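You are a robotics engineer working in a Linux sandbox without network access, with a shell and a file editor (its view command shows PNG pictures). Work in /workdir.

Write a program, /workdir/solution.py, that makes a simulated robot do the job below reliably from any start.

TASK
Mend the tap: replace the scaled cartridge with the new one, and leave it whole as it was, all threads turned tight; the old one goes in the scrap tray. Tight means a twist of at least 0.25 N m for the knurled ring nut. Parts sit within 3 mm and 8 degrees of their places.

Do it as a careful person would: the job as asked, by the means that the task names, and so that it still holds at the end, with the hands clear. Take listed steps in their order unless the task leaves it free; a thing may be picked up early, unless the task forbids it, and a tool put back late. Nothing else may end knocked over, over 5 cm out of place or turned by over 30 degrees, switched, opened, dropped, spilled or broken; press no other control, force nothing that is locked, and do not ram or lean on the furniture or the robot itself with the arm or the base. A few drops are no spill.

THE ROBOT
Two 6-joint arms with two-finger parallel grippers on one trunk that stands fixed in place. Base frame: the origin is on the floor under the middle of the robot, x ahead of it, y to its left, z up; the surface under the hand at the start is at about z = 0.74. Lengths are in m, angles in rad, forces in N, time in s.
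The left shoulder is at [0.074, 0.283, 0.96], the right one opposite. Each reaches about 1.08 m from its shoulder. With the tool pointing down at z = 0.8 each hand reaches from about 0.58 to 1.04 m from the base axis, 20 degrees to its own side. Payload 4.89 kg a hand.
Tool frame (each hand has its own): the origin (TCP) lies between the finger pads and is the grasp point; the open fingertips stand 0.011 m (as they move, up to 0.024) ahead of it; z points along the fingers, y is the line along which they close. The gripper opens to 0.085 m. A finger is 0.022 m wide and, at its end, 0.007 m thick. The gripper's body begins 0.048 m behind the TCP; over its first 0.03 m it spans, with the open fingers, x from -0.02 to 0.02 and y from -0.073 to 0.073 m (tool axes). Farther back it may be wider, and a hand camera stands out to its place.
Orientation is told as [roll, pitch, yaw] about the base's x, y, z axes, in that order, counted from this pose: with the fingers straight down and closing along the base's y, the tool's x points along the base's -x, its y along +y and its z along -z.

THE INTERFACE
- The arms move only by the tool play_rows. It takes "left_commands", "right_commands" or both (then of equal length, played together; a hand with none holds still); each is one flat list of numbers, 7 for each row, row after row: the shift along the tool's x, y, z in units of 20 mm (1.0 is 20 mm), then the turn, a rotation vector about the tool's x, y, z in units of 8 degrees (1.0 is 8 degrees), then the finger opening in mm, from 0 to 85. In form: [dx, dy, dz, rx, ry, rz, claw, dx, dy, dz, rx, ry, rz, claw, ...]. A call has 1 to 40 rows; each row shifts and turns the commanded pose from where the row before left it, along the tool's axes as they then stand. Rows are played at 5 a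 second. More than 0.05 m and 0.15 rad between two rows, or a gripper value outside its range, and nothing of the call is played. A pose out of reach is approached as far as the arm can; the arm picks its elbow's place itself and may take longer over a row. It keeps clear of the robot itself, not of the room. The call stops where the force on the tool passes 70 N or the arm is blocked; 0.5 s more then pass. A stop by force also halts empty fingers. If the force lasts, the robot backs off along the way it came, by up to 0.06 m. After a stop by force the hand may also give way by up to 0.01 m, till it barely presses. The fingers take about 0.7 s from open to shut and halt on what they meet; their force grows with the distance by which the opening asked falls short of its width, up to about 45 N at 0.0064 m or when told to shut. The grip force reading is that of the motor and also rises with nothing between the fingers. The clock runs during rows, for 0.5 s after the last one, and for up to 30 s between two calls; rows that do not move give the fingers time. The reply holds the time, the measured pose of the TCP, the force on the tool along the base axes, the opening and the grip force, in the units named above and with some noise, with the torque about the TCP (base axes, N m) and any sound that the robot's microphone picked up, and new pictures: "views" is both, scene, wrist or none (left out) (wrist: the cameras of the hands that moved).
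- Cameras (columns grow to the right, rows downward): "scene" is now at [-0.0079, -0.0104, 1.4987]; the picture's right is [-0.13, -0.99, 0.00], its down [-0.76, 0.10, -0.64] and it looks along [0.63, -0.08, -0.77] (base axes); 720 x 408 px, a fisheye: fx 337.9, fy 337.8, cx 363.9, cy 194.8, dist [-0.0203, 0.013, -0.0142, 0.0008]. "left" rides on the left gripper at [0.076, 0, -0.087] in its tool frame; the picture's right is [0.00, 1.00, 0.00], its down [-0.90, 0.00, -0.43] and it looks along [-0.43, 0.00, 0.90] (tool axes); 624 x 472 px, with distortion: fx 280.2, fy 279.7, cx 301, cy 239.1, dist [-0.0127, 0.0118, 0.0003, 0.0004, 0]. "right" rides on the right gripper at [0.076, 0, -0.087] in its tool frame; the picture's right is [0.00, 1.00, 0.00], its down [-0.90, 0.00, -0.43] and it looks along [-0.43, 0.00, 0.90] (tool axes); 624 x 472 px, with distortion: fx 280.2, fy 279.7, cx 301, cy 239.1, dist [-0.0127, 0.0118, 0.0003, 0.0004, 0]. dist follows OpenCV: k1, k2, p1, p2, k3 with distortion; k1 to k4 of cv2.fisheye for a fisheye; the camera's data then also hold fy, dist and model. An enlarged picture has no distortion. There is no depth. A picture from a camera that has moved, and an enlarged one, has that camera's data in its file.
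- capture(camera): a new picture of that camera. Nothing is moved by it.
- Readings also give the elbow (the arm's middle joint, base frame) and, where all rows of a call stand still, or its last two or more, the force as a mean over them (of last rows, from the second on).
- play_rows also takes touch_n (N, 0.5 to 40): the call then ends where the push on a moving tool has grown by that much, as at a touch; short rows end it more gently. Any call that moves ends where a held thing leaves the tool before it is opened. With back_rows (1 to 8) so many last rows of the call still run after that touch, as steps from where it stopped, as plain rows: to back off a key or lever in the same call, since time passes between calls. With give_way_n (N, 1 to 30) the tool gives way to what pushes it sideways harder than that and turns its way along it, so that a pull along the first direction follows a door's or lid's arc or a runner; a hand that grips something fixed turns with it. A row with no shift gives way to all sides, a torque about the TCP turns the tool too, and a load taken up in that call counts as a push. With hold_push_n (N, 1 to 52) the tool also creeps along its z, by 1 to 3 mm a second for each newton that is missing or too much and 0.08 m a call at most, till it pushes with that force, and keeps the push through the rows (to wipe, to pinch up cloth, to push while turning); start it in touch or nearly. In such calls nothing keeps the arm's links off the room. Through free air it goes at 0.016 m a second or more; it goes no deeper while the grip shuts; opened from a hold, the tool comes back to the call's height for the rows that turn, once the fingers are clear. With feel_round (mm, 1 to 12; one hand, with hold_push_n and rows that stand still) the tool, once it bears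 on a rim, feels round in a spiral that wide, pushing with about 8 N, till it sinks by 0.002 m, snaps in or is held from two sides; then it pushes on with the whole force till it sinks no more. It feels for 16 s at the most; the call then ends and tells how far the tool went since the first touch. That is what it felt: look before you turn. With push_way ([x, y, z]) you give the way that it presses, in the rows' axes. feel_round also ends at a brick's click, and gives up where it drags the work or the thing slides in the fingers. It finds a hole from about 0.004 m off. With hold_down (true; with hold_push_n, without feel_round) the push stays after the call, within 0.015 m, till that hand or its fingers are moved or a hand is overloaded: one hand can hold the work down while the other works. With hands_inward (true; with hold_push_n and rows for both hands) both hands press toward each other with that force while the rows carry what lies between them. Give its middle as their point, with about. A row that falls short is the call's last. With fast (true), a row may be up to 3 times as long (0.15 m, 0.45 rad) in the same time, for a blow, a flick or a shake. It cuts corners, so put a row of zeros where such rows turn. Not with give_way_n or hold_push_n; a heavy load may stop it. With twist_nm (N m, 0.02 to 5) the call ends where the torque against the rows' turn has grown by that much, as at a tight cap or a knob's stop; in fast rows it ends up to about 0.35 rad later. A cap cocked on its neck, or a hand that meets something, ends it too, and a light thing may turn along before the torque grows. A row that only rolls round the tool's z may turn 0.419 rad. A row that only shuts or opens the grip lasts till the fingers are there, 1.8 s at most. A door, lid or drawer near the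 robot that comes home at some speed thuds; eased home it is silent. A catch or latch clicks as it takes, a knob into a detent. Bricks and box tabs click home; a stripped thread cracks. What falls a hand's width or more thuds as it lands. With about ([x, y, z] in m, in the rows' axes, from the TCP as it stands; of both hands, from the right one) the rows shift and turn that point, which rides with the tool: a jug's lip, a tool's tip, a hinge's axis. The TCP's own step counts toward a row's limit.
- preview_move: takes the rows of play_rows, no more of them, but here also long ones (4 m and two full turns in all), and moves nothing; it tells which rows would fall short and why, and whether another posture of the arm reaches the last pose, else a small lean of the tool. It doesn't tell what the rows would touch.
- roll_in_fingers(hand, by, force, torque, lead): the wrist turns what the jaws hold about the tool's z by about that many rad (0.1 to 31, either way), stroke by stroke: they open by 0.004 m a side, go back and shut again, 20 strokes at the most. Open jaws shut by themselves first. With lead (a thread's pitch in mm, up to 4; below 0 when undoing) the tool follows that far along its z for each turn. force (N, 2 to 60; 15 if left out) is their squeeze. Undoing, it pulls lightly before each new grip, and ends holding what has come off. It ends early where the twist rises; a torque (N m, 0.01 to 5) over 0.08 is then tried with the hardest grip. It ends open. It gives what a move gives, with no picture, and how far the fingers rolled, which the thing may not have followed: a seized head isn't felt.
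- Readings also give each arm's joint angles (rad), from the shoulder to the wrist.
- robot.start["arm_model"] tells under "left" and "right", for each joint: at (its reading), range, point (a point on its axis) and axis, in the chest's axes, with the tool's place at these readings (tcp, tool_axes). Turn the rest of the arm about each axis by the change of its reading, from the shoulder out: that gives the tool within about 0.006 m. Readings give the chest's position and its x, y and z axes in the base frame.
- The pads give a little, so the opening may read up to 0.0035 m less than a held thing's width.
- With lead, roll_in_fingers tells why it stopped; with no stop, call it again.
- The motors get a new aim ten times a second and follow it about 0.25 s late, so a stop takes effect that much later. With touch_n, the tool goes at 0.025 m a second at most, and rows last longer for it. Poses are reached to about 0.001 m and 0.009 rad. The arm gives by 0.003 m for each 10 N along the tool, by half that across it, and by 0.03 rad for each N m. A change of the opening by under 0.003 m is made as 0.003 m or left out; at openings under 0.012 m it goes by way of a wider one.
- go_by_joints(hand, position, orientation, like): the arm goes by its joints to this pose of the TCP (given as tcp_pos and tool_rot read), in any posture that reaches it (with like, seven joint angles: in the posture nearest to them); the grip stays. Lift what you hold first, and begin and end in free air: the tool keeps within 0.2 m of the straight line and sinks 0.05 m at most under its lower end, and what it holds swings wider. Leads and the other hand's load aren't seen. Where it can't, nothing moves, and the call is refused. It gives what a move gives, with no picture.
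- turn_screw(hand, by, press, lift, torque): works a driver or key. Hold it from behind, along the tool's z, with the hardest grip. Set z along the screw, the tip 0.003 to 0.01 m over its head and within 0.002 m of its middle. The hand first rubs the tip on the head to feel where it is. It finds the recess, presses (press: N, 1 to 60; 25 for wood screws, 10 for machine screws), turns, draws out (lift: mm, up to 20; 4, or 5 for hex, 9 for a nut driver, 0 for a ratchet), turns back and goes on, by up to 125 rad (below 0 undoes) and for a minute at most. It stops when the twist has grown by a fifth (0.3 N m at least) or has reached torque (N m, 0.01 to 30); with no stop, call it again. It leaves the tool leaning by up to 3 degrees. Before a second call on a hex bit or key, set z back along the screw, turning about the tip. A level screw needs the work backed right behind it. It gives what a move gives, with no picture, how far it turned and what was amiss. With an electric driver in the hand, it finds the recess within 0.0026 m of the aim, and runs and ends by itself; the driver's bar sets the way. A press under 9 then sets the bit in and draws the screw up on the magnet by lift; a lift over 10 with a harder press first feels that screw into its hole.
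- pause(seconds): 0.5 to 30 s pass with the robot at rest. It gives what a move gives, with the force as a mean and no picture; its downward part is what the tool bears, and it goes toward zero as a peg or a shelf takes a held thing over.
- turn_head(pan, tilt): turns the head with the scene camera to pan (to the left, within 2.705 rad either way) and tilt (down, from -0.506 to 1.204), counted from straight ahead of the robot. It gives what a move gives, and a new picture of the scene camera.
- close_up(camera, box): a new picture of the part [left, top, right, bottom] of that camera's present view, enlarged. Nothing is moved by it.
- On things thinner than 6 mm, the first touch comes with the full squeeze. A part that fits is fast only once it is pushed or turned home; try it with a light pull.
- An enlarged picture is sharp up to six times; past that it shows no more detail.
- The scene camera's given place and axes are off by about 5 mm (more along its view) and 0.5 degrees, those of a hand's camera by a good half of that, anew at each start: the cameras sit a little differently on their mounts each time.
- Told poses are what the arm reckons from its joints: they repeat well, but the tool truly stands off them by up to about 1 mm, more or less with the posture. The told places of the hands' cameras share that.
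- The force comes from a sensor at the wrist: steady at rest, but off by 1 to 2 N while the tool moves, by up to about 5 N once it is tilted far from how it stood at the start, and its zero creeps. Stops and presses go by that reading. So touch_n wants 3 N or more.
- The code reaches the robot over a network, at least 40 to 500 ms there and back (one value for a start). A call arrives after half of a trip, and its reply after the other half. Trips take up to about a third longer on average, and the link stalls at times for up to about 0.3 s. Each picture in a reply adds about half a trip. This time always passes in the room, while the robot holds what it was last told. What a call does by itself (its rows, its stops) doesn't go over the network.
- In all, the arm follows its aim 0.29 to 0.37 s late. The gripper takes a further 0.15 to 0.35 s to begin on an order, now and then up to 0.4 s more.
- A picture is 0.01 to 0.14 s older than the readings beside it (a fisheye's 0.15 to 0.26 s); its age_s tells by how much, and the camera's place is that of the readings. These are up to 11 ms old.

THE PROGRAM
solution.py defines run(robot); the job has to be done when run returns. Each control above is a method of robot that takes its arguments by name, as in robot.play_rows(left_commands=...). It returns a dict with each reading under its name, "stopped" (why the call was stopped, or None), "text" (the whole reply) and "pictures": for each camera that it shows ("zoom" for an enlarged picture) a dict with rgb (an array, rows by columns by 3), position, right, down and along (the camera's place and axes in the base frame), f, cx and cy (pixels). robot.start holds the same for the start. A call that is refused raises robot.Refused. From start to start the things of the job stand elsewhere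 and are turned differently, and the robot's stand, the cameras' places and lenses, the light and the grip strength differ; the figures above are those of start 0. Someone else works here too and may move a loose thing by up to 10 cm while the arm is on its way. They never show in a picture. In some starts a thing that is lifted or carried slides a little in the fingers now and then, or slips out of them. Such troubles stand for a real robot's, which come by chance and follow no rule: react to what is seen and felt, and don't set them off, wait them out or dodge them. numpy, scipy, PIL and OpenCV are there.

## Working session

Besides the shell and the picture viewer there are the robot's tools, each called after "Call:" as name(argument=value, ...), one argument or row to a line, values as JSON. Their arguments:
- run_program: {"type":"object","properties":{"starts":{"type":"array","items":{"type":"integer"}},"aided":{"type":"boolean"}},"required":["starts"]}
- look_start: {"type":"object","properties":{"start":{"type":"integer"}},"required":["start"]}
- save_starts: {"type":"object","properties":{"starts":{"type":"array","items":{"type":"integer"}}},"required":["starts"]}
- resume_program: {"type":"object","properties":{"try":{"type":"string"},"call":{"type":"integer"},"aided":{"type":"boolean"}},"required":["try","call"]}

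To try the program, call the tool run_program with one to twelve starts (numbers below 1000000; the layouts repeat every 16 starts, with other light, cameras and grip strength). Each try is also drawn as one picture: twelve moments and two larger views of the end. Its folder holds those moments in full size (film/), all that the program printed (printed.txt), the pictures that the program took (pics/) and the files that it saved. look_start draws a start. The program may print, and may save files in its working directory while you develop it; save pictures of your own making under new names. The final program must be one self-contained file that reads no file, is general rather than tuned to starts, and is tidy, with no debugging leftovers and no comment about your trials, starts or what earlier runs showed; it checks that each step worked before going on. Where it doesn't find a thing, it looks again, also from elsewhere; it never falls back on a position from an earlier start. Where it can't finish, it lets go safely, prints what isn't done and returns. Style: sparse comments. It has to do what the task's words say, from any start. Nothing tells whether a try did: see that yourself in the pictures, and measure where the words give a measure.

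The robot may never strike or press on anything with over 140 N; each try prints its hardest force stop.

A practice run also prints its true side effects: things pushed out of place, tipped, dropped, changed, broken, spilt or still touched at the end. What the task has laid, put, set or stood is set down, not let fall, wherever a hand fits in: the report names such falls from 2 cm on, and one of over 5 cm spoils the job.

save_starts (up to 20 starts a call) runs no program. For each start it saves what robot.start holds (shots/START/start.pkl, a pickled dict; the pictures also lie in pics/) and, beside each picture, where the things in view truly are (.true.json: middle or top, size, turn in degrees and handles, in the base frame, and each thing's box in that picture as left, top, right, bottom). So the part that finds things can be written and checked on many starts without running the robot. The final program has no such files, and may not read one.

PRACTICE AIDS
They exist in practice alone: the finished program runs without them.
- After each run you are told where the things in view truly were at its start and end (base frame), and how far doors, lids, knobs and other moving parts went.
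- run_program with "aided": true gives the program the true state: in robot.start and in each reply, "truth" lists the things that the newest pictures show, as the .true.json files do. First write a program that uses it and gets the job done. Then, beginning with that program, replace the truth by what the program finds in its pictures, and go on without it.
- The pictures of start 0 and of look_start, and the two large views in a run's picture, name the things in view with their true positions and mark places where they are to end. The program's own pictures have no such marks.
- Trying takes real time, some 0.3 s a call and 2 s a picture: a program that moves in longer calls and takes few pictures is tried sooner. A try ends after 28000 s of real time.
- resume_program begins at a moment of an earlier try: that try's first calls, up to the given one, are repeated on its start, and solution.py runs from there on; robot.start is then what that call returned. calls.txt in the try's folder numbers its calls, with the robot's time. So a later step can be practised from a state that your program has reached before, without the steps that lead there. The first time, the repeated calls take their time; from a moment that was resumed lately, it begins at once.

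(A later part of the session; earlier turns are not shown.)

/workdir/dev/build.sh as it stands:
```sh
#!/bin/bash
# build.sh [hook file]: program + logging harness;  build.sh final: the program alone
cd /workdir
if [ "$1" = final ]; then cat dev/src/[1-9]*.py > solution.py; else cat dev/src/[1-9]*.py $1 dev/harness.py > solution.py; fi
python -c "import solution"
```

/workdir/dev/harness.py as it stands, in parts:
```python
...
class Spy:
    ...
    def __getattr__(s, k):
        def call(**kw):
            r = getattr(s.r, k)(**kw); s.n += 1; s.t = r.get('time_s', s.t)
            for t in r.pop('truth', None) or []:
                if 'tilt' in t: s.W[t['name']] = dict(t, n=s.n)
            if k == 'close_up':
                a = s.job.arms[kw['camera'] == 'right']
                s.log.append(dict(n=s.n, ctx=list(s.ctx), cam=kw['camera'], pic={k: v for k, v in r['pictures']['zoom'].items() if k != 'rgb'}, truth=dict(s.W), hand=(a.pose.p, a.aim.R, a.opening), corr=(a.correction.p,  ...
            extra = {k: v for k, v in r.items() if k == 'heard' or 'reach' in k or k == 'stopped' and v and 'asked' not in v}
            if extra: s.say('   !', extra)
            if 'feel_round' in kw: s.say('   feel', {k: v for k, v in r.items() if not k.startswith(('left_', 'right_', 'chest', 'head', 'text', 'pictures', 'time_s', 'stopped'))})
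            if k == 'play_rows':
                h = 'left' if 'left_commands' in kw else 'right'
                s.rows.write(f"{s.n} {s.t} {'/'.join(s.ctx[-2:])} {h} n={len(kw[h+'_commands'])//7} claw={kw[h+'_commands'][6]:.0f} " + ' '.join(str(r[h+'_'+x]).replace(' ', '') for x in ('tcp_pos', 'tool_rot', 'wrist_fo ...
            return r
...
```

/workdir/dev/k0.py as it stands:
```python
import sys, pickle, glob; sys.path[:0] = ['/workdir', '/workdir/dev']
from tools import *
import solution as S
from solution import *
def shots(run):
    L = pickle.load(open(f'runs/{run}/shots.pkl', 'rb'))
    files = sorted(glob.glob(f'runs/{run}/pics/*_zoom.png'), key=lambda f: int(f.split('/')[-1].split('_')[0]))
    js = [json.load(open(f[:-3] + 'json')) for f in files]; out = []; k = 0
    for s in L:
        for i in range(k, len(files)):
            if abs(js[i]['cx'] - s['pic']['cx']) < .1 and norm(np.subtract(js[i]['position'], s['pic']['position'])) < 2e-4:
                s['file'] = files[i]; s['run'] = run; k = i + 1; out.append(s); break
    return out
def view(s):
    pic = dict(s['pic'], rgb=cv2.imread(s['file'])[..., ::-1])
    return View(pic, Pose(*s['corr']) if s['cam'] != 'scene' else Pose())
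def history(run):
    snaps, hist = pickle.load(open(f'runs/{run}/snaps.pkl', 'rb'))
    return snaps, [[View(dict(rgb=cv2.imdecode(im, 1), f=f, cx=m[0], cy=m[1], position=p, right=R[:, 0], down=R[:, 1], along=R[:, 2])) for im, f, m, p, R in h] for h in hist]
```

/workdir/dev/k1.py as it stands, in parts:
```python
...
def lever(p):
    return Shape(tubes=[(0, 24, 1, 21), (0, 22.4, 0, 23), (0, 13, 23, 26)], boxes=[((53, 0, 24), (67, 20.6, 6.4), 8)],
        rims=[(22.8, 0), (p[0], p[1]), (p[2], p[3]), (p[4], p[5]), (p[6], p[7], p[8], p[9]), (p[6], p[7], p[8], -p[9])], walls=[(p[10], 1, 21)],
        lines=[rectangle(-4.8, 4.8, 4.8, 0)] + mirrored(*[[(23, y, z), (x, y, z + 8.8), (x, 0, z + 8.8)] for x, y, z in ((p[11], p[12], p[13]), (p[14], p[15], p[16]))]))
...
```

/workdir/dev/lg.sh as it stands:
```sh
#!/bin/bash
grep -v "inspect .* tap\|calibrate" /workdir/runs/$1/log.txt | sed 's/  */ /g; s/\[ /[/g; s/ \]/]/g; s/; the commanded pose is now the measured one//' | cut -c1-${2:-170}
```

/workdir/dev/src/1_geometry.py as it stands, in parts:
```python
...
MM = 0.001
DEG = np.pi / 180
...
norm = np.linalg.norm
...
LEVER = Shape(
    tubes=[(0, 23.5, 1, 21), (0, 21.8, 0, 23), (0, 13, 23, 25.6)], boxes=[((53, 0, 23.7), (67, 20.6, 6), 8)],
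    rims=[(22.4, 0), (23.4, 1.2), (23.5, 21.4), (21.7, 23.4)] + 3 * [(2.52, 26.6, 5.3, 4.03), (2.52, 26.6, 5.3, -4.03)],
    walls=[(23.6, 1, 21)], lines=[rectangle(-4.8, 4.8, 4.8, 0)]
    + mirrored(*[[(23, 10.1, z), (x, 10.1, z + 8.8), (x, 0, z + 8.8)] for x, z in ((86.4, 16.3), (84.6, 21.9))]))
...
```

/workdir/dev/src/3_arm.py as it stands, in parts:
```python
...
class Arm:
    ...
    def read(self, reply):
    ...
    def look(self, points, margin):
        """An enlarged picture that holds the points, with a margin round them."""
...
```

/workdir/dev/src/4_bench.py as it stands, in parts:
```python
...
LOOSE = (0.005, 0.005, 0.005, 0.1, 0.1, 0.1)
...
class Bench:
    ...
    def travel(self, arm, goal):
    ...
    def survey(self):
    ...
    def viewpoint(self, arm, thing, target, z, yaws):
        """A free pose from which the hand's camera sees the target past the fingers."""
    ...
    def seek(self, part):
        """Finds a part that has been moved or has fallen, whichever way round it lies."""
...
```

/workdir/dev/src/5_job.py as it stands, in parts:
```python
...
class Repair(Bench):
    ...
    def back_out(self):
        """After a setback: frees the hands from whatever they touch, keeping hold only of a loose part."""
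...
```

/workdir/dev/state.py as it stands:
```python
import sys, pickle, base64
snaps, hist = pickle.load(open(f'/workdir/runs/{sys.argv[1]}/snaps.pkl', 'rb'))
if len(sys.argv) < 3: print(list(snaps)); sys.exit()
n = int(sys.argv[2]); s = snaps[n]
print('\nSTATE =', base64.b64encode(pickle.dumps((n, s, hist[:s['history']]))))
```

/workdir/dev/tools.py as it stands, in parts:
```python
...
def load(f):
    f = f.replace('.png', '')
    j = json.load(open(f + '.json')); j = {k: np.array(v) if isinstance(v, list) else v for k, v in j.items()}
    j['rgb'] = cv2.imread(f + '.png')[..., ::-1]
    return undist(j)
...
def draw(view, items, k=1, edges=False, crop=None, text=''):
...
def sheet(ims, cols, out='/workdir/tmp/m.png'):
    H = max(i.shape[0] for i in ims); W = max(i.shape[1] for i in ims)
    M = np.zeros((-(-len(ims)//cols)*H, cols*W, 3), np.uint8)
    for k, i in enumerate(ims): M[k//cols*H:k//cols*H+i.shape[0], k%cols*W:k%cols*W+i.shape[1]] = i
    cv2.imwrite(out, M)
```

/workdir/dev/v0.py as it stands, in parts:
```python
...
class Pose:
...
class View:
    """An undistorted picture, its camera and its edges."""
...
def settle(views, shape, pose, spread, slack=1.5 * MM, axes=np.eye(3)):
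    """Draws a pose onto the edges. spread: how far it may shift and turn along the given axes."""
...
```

```bash
cd /workdir && awk '$1>=177 && $1<=210 || $1>=404 && $1<=409 || $1>=427 && $1<=431' runs/030_start39/rows.txt | cut -d' ' -f1,3,5-12 | cut -c1-165; python dev/state.py 030_start39; ls runs/*/pics 2>/dev/null | head; ls -d runs/*/pics; ls shots | head -3; ls shots/0 shots/0/pics
```

```text
177 fit/pick n=24 claw=55 [0.8019,0.2342,0.8629] [0.0,-0.002,-0.498] [-0.1,-0.5,-0.3] [0.08,0.02,0.0] 0.0551 0.0
178 fit/pick n=1 claw=55 [0.8019,0.2353,0.8617] [0.0,-0.002,-0.498] [0.0,-0.6,0.3] [0.09,0.03,-0.01] 0.0551 0.1
179 fit/pick n=14 claw=55 [0.8014,0.2352,0.7943] [0.0,-0.002,-0.498] [-0.3,-0.3,0.3] [0.04,-0.03,0.01] 0.0551 0.0
180 fit/pick n=1 claw=30 [0.8014,0.2352,0.7947] [0.0,-0.002,-0.498] [0.1,-0.1,0.4] [0.03,0.03,0.01] 0.0349 33.0
181 fit/pick n=6 claw=30 [0.8012,0.2351,0.8616] [0.0,-0.002,-0.498] [-0.4,-0.3,-0.8] [0.07,-0.04,-0.03] 0.0349 31.2
182 fit/offer n=10 claw=30 [0.8159,0.0135,0.9501] [0.0,-0.002,-0.18] [0.0,0.0,-0.2] [0.01,0.0,-0.02] 0.0349 30.8
183 fit/offer n=1 claw=30 [0.8171,0.0137,0.9509] [0.0,-0.002,-0.18] [0.0,0.0,-0.3] [0.01,0.01,-0.01] 0.0349 30.5
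186 offer/lower n=1 claw=30 [0.8171,0.0137,0.9509] [0.0,-0.002,-0.18] [-0.2,-0.2,-0.1] [0.03,-0.02,-0.01] 0.0349 30.4
187 offer/lower n=1 claw=30 [0.8163,0.0138,0.9506] [0.0,0.0,-0.18] [-0.1,0.0,-0.2] [0.01,0.01,-0.03] 0.0349 30.7
188 offer/lower n=25 claw=30 [0.8162,0.0136,0.9003] [0.0,-0.002,-0.18] [-0.3,0.1,1.2] [-0.01,-0.01,0.01] 0.0349 30.6
189 push_home/press n=6 claw=30 [0.8158,0.0137,0.8984] [-0.002,-0.007,-0.178] [-4.7,2.0,18.9] [0.05,0.06,0.0] 0.0349 31.0
190 push_home/press n=2 claw=30 [0.8154,0.014,0.8979] [-0.002,-0.009,-0.176] [-7.3,3.5,25.0] [0.05,0.1,0.06] 0.0349 31.7
191 push_home/press n=1 claw=30 [0.8152,0.0145,0.8967] [0.0,-0.005,-0.176] [-10.0,4.8,28.4] [0.08,0.22,0.09] 0.0349 31.9
192 fit/push_home n=2 claw=30 [0.8154,0.0144,0.8967] [0.002,0.003,-0.176] [-3.8,2.7,1.5] [0.06,0.07,-0.01] 0.0349 31.6
193 fit/push_home n=1 claw=30 [0.8157,0.0143,0.8974] [0.004,0.009,-0.26] [-2.9,2.3,-4.0] [0.17,0.14,0.1] 0.0349 31.9
194 push_home/press n=6 claw=30 [0.8155,0.0143,0.897] [0.002,-0.004,-0.261] [-7.9,4.9,21.1] [0.17,0.18,0.02] 0.0349 31.4
195 push_home/press n=2 claw=30 [0.8154,0.0144,0.8969] [0.002,-0.005,-0.261] [-9.2,5.8,26.1] [0.14,0.21,0.05] 0.0349 31.8
196 push_home/press n=1 claw=30 [0.8151,0.0143,0.8957] [0.0,-0.005,-0.26] [-10.2,6.1,27.8] [0.11,0.22,0.12] 0.0349 32.4
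197 fit/push_home n=2 claw=30 [0.8153,0.0142,0.8956] [0.0,0.003,-0.262] [-3.7,2.9,0.6] [0.09,0.03,0.04] 0.0349 31.5
198 persist/fit n=1 claw=51 [0.8153,0.0142,0.8956] [0.0,0.003,-0.262] [-0.2,-0.1,0.1] [0.02,0.0,-0.01] 0.0515 0.1
199 persist/fit n=3 claw=51 [0.8161,0.0133,0.9428] [0.0,0.003,-0.262] [0.2,0.3,-0.2] [-0.03,0.04,-0.02] 0.0515 0.2
200 fit/prove_seat n=1 claw=0 [0.8162,0.0134,0.9397] [0.0,0.003,-0.262] [-0.6,-0.1,0.0] [0.02,-0.06,-0.02] 0.0 45.5
201 fit/prove_seat n=1 claw=0 [0.8162,0.0134,0.9398] [0.0,0.003,-0.262] [-0.5,-0.2,0.0] [0.04,-0.04,-0.01] 0.0 45.5
202 fit/prove_seat n=7 claw=0 [0.816,0.0132,0.9343] [0.0,0.003,-0.262] [-0.6,-0.2,1.3] [0.09,0.03,-0.01] 0.0 47.1
203 prove_seat/press n=5 claw=0 [0.8161,0.0134,0.9341] [0.002,-0.004,-0.262] [-3.0,1.2,19.6] [0.14,0.04,-0.01] 0.0 47.4
204 prove_seat/press n=2 claw=0 [0.8161,0.0134,0.9341] [0.003,-0.007,-0.262] [-4.1,1.6,26.3] [0.14,0.06,0.0] 0.0 46.7
205 prove_seat/press n=3 claw=0 [0.816,0.0135,0.934] [0.003,-0.011,-0.262] [-5.8,2.4,38.2] [0.21,0.1,0.0] 0.0 46.8
206 prove_seat/press n=1 claw=0 [0.816,0.0135,0.934] [0.003,-0.011,-0.262] [-6.2,2.6,39.9] [0.21,0.08,0.01] 0.0 46.9
207 prove_seat/press n=4 claw=0 [0.8158,0.0135,0.934] [0.003,-0.016,-0.262] [-8.5,3.5,53.5] [0.24,0.12,0.02] 0.0 47.2
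208 prove_seat/press n=1 claw=0 [0.8158,0.0136,0.9339] [0.003,-0.018,-0.26] [-9.1,3.9,56.9] [0.23,0.13,0.03] 0.0 47.2
209 fit/prove_seat n=3 claw=0 [0.8162,0.0137,0.9423] [-0.002,0.002,-0.269] [-0.2,0.1,-0.6] [0.01,0.0,-0.01] 0.0 45.5
210 fit/prove_seat n=1 claw=70 [0.8162,0.0137,0.9425] [-0.002,0.002,-0.269] [-0.2,0.3,-0.4] [-0.02,-0.01,-0.01] 0.0706 0.1
404 fit/pick n=1 claw=68 [0.8451,0.3648,0.8298] [0.0,0.004,-0.178] [-0.3,-0.5,-0.2] [0.09,-0.03,-0.01] 0.068 0.0
405 fit/pick n=1 claw=68 [0.8452,0.3657,0.8306] [0.0,0.004,-0.178] [-0.1,-0.5,-0.1] [0.1,0.0,0.0] 0.068 0.0
406 fit/pick n=14 claw=68 [0.8453,0.3656,0.7626] [0.0,0.004,-0.178] [-0.6,-0.2,0.2] [0.06,-0.07,0.01] 0.068 0.0
407 fit/pick n=1 claw=42 [0.8453,0.3657,0.7628] [0.002,0.004,-0.178] [-0.7,-0.2,0.5] [0.08,-0.08,0.03] 0.0475 31.7
408 fit/pick n=6 claw=42 [0.8448,0.3658,0.8253] [0.002,0.002,-0.178] [-0.4,-0.3,-0.4] [0.05,-0.02,-0.01] 0.0407 0.0
409 persist/back_out n=1 claw=42 [0.8451,0.3658,0.8256] [0.002,0.002,-0.178] [-0.2,-0.2,-0.7] [0.04,-0.01,-0.02] 0.0432 0.1
427 fit/pick n=1 claw=68 [0.8335,0.3701,0.8302] [-0.003,0.0,-0.302] [-0.6,-0.4,-0.3] [0.08,-0.07,0.0] 0.068 0.1
428 fit/pick n=14 claw=68 [0.8336,0.37,0.7629] [-0.003,0.0,-0.302] [-0.2,-0.2,0.1] [0.05,-0.01,0.01] 0.068 0.0
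429 fit/pick n=1 claw=42 [0.8336,0.37,0.7632] [-0.003,0.0,-0.302] [-0.2,-0.5,0.6] [0.06,0.03,0.01] 0.0475 36.0
430 fit/pick n=6 claw=42 [0.8338,0.3701,0.8301] [-0.002,-0.002,-0.302] [-0.4,-0.5,-0.4] [0.07,-0.02,0.0] 0.0428 0.0
431 persist/back_out n=1 claw=42 [0.8337,0.3701,0.83] [-0.002,-0.002,-0.302] [-0.5,-0.2,-0.3] [0.04,-0.04,-0.01] 0.0428 0.0
[0, 9, 44, 80, 135, 167, 181, 210, 225, 246, 277, 288, 295, 356, 367, 398, 408, 420, 430, 469, 472, 499, 502, 534, 539, 575, 578]
432_zoom.png
runs/016_start7/pics
0
1
10
shots/0:
pics
start.pkl

shots/0/pics:
000_left.json
000_left.png
000_left.true.json
000_right.json
000_right.png
000_right.true.json
000_scene.json
000_scene.png
000_scene.true.json
```

View /workdir/runs/030_start39/film.png

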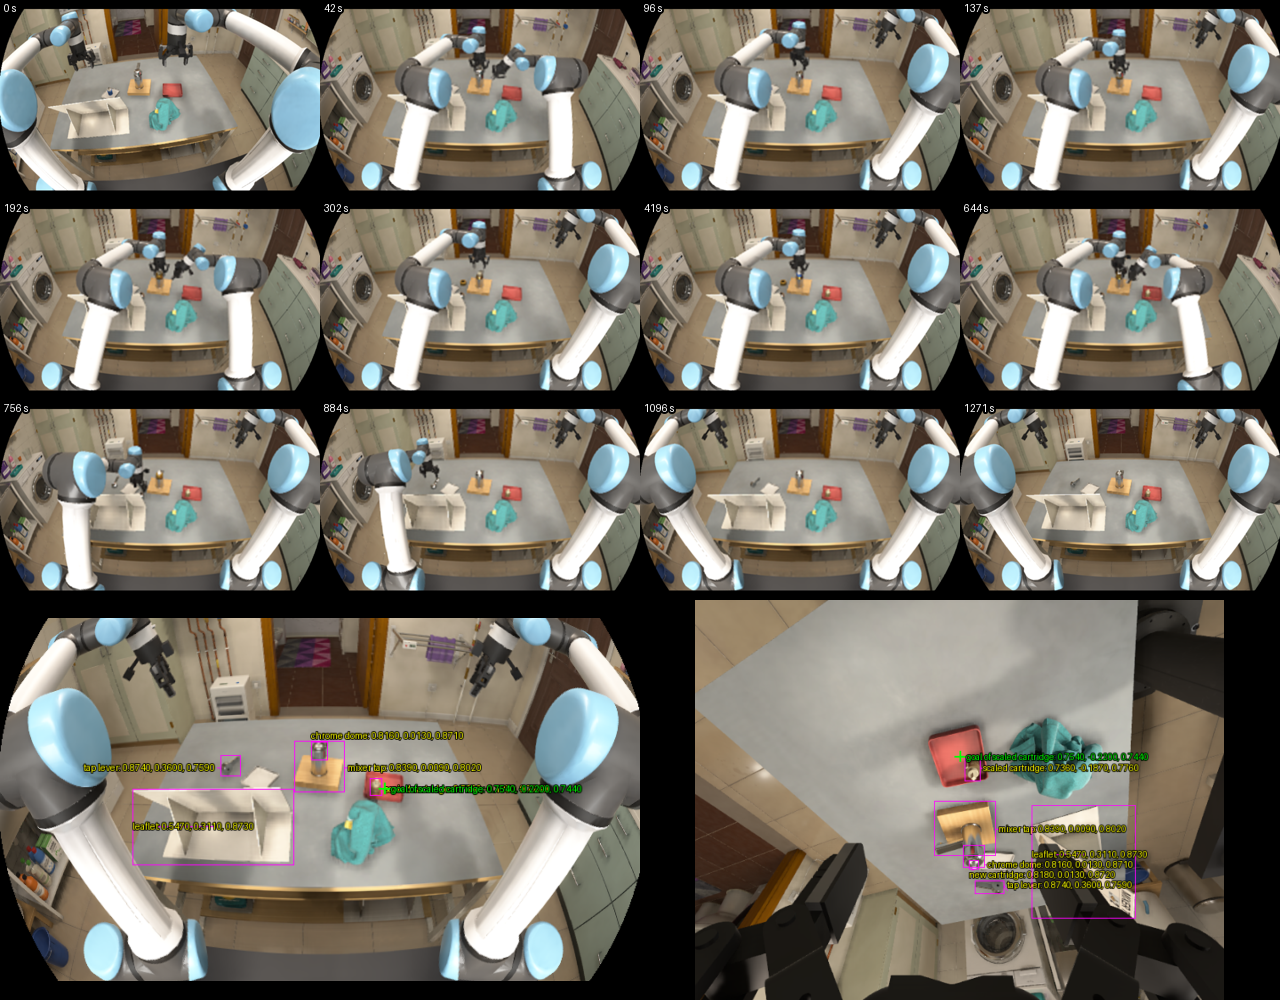

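```bash
cd /workdir && dev/lg.sh 030_start39 170 | sed -n '1,/== fit new/p' | grep "check_load\|find\|lower\|glance"; python dev/state.py 030_start39 430 > tmp/hook.py; cat >> tmp/hook.py <<'E'
def HOOK(job, spy):
    def go():
        job.back_out(); job.survey(); job.seek(job.lever)
    return go
E
dev/build.sh tmp/hook.py
```

```text
[9 10s] find tap [819. 13.4] -10 
[9 10s] find scrap tray [754.2 -224.3] 79 
[9 10s] find new cartridge [806.4 233.3] 73 
[33 70s] check_load left 0.44 seen [-0.1 0.2 -23.1] [-0. 0.8 -0.1] held [0. 0. -23.2] [0. 0. 0.] err [-0.5 0.5 0.] yaw -0.5 tilt 0.2/0 
[35 76s] lower left -0.7 at [845.3 365.5 762.5] 
[38 80s] glance left lever 0.39 err [-1.1 0.8 -0.1] yaw -0.6 tilt 0.2/0 off [-0.1 0.6 -0.] 
[44 86s] find scrap tray [754. -224.5] 79 
[68 144s] check_load left 0.40 seen [-0. -0.4 -24.1] [0.1 1. 0.] held [0. 0. -25.3] [0. 0. 0.] err [-0.5 0.4 -0.8] yaw -0.5 tilt 0.1/0 
[71 151s] lower left -0.5 at [719.6 144.9 764.8] 
[74 155s] glance left dome 0.42 err [0.3 1. -0.] yaw -0.3 tilt 0.0/0 off [0.3 0. 0.] 
[124 270s] check_load left 0.59 seen [0. 0. -24.9] [-0. 0. -0.] held [0. 0. -24.5] [0. 0. 0.] err [0.4 0.7 -0.3] yaw 29.8 tilt 0.1/0 
[126 276s] lower left 0.1 at [870.8 139.9 764.6] 
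[129 279s] glance left ring nut 0.67 err [-0.2 1.1 -0.] yaw 29.7 tilt 0.0/0 off [0.8 0.1 0.] 
[155 338s] glance left scrap tray 0.53 err [-0.2 0.7 26.6] yaw 89.8 tilt 0.3/0 off [-0.2 5.2 -0.] 
[156 338s] check_load left 0.49 seen [0.4 -0.4 -53.] [-0.1 0.2 -0.] held [0. 0. -51.] [0. 0. 0.] err [0.1 1.2 1.9] yaw -7.3 tilt 0.1/0 
[158 346s] lower left 2.0 at [735. -184.1 796.3] 
[161 350s] glance left old cartridge 0.54 err [-0.1 0.9 0.] yaw -7.7 tilt 0.1/0 off [0.3 -0.3 0.] 
[167 358s] find scrap tray [755.2 -224.3] 80 
```

Call:
resume_program(
  try="030_start39",
  call=430,
  aided=true,
)

```text
start 39: the program ran to its end; ended at 976 s after 26 calls; force stops 0; side effects: none; picture: runs/031_start39/film.png
truly, at the start (base frame, m): mixer tap middle [0.839, 0.009, 0.802], turned 80.0 degrees; new cartridge middle [0.803, 0.233, 0.776], turned 61.0 degrees; chrome dome middle [0.816, 0.013, 0.871], turned 80.0 degrees; tap lever middle [0.847, 0.007, 0.906], turned 80.0 degrees; tap scrap top [0.754, -0.22, 0.744], turned 80.0 degrees; leaflet middle [0.547, 0.311, 0.873], turned 91.0 degrees; small teal t-shirt middle [0.547, -0.121, 0.777], its own corners (two of the hem, then the upper outer ends) [[0.477, -0.122, 0.742], [0.531, -0.123, 0.741], [0.574, -0.216, 0.741], [0.487, -0.04, 0.745]], the middle of its top edge [0.638, -0.128, 0.741], 20% lying open; white spares dish middle [0.802, 0.234, 0.746], turned 61.0 degrees; scrap tray middle [0.754, -0.22, 0.754], turned 80.0 degrees
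truly, at the end (base frame, m): mixer tap middle [0.839, 0.009, 0.802], turned 80.0 degrees; new cartridge middle [0.818, 0.013, 0.872], turned 80.0 degrees; chrome dome middle [0.816, 0.013, 0.871], turned 80.0 degrees; tap lever middle [0.874, 0.36, 0.759], turned 147.0 degrees; scaled cartridge middle [0.736, -0.187, 0.776], turned 27.0 degrees; tap scrap top [0.754, -0.22, 0.744], turned 80.0 degrees; white spares dish middle [0.802, 0.234, 0.746], turned 61.0 degrees; leaflet middle [0.547, 0.311, 0.873], turned 91.0 degrees
```

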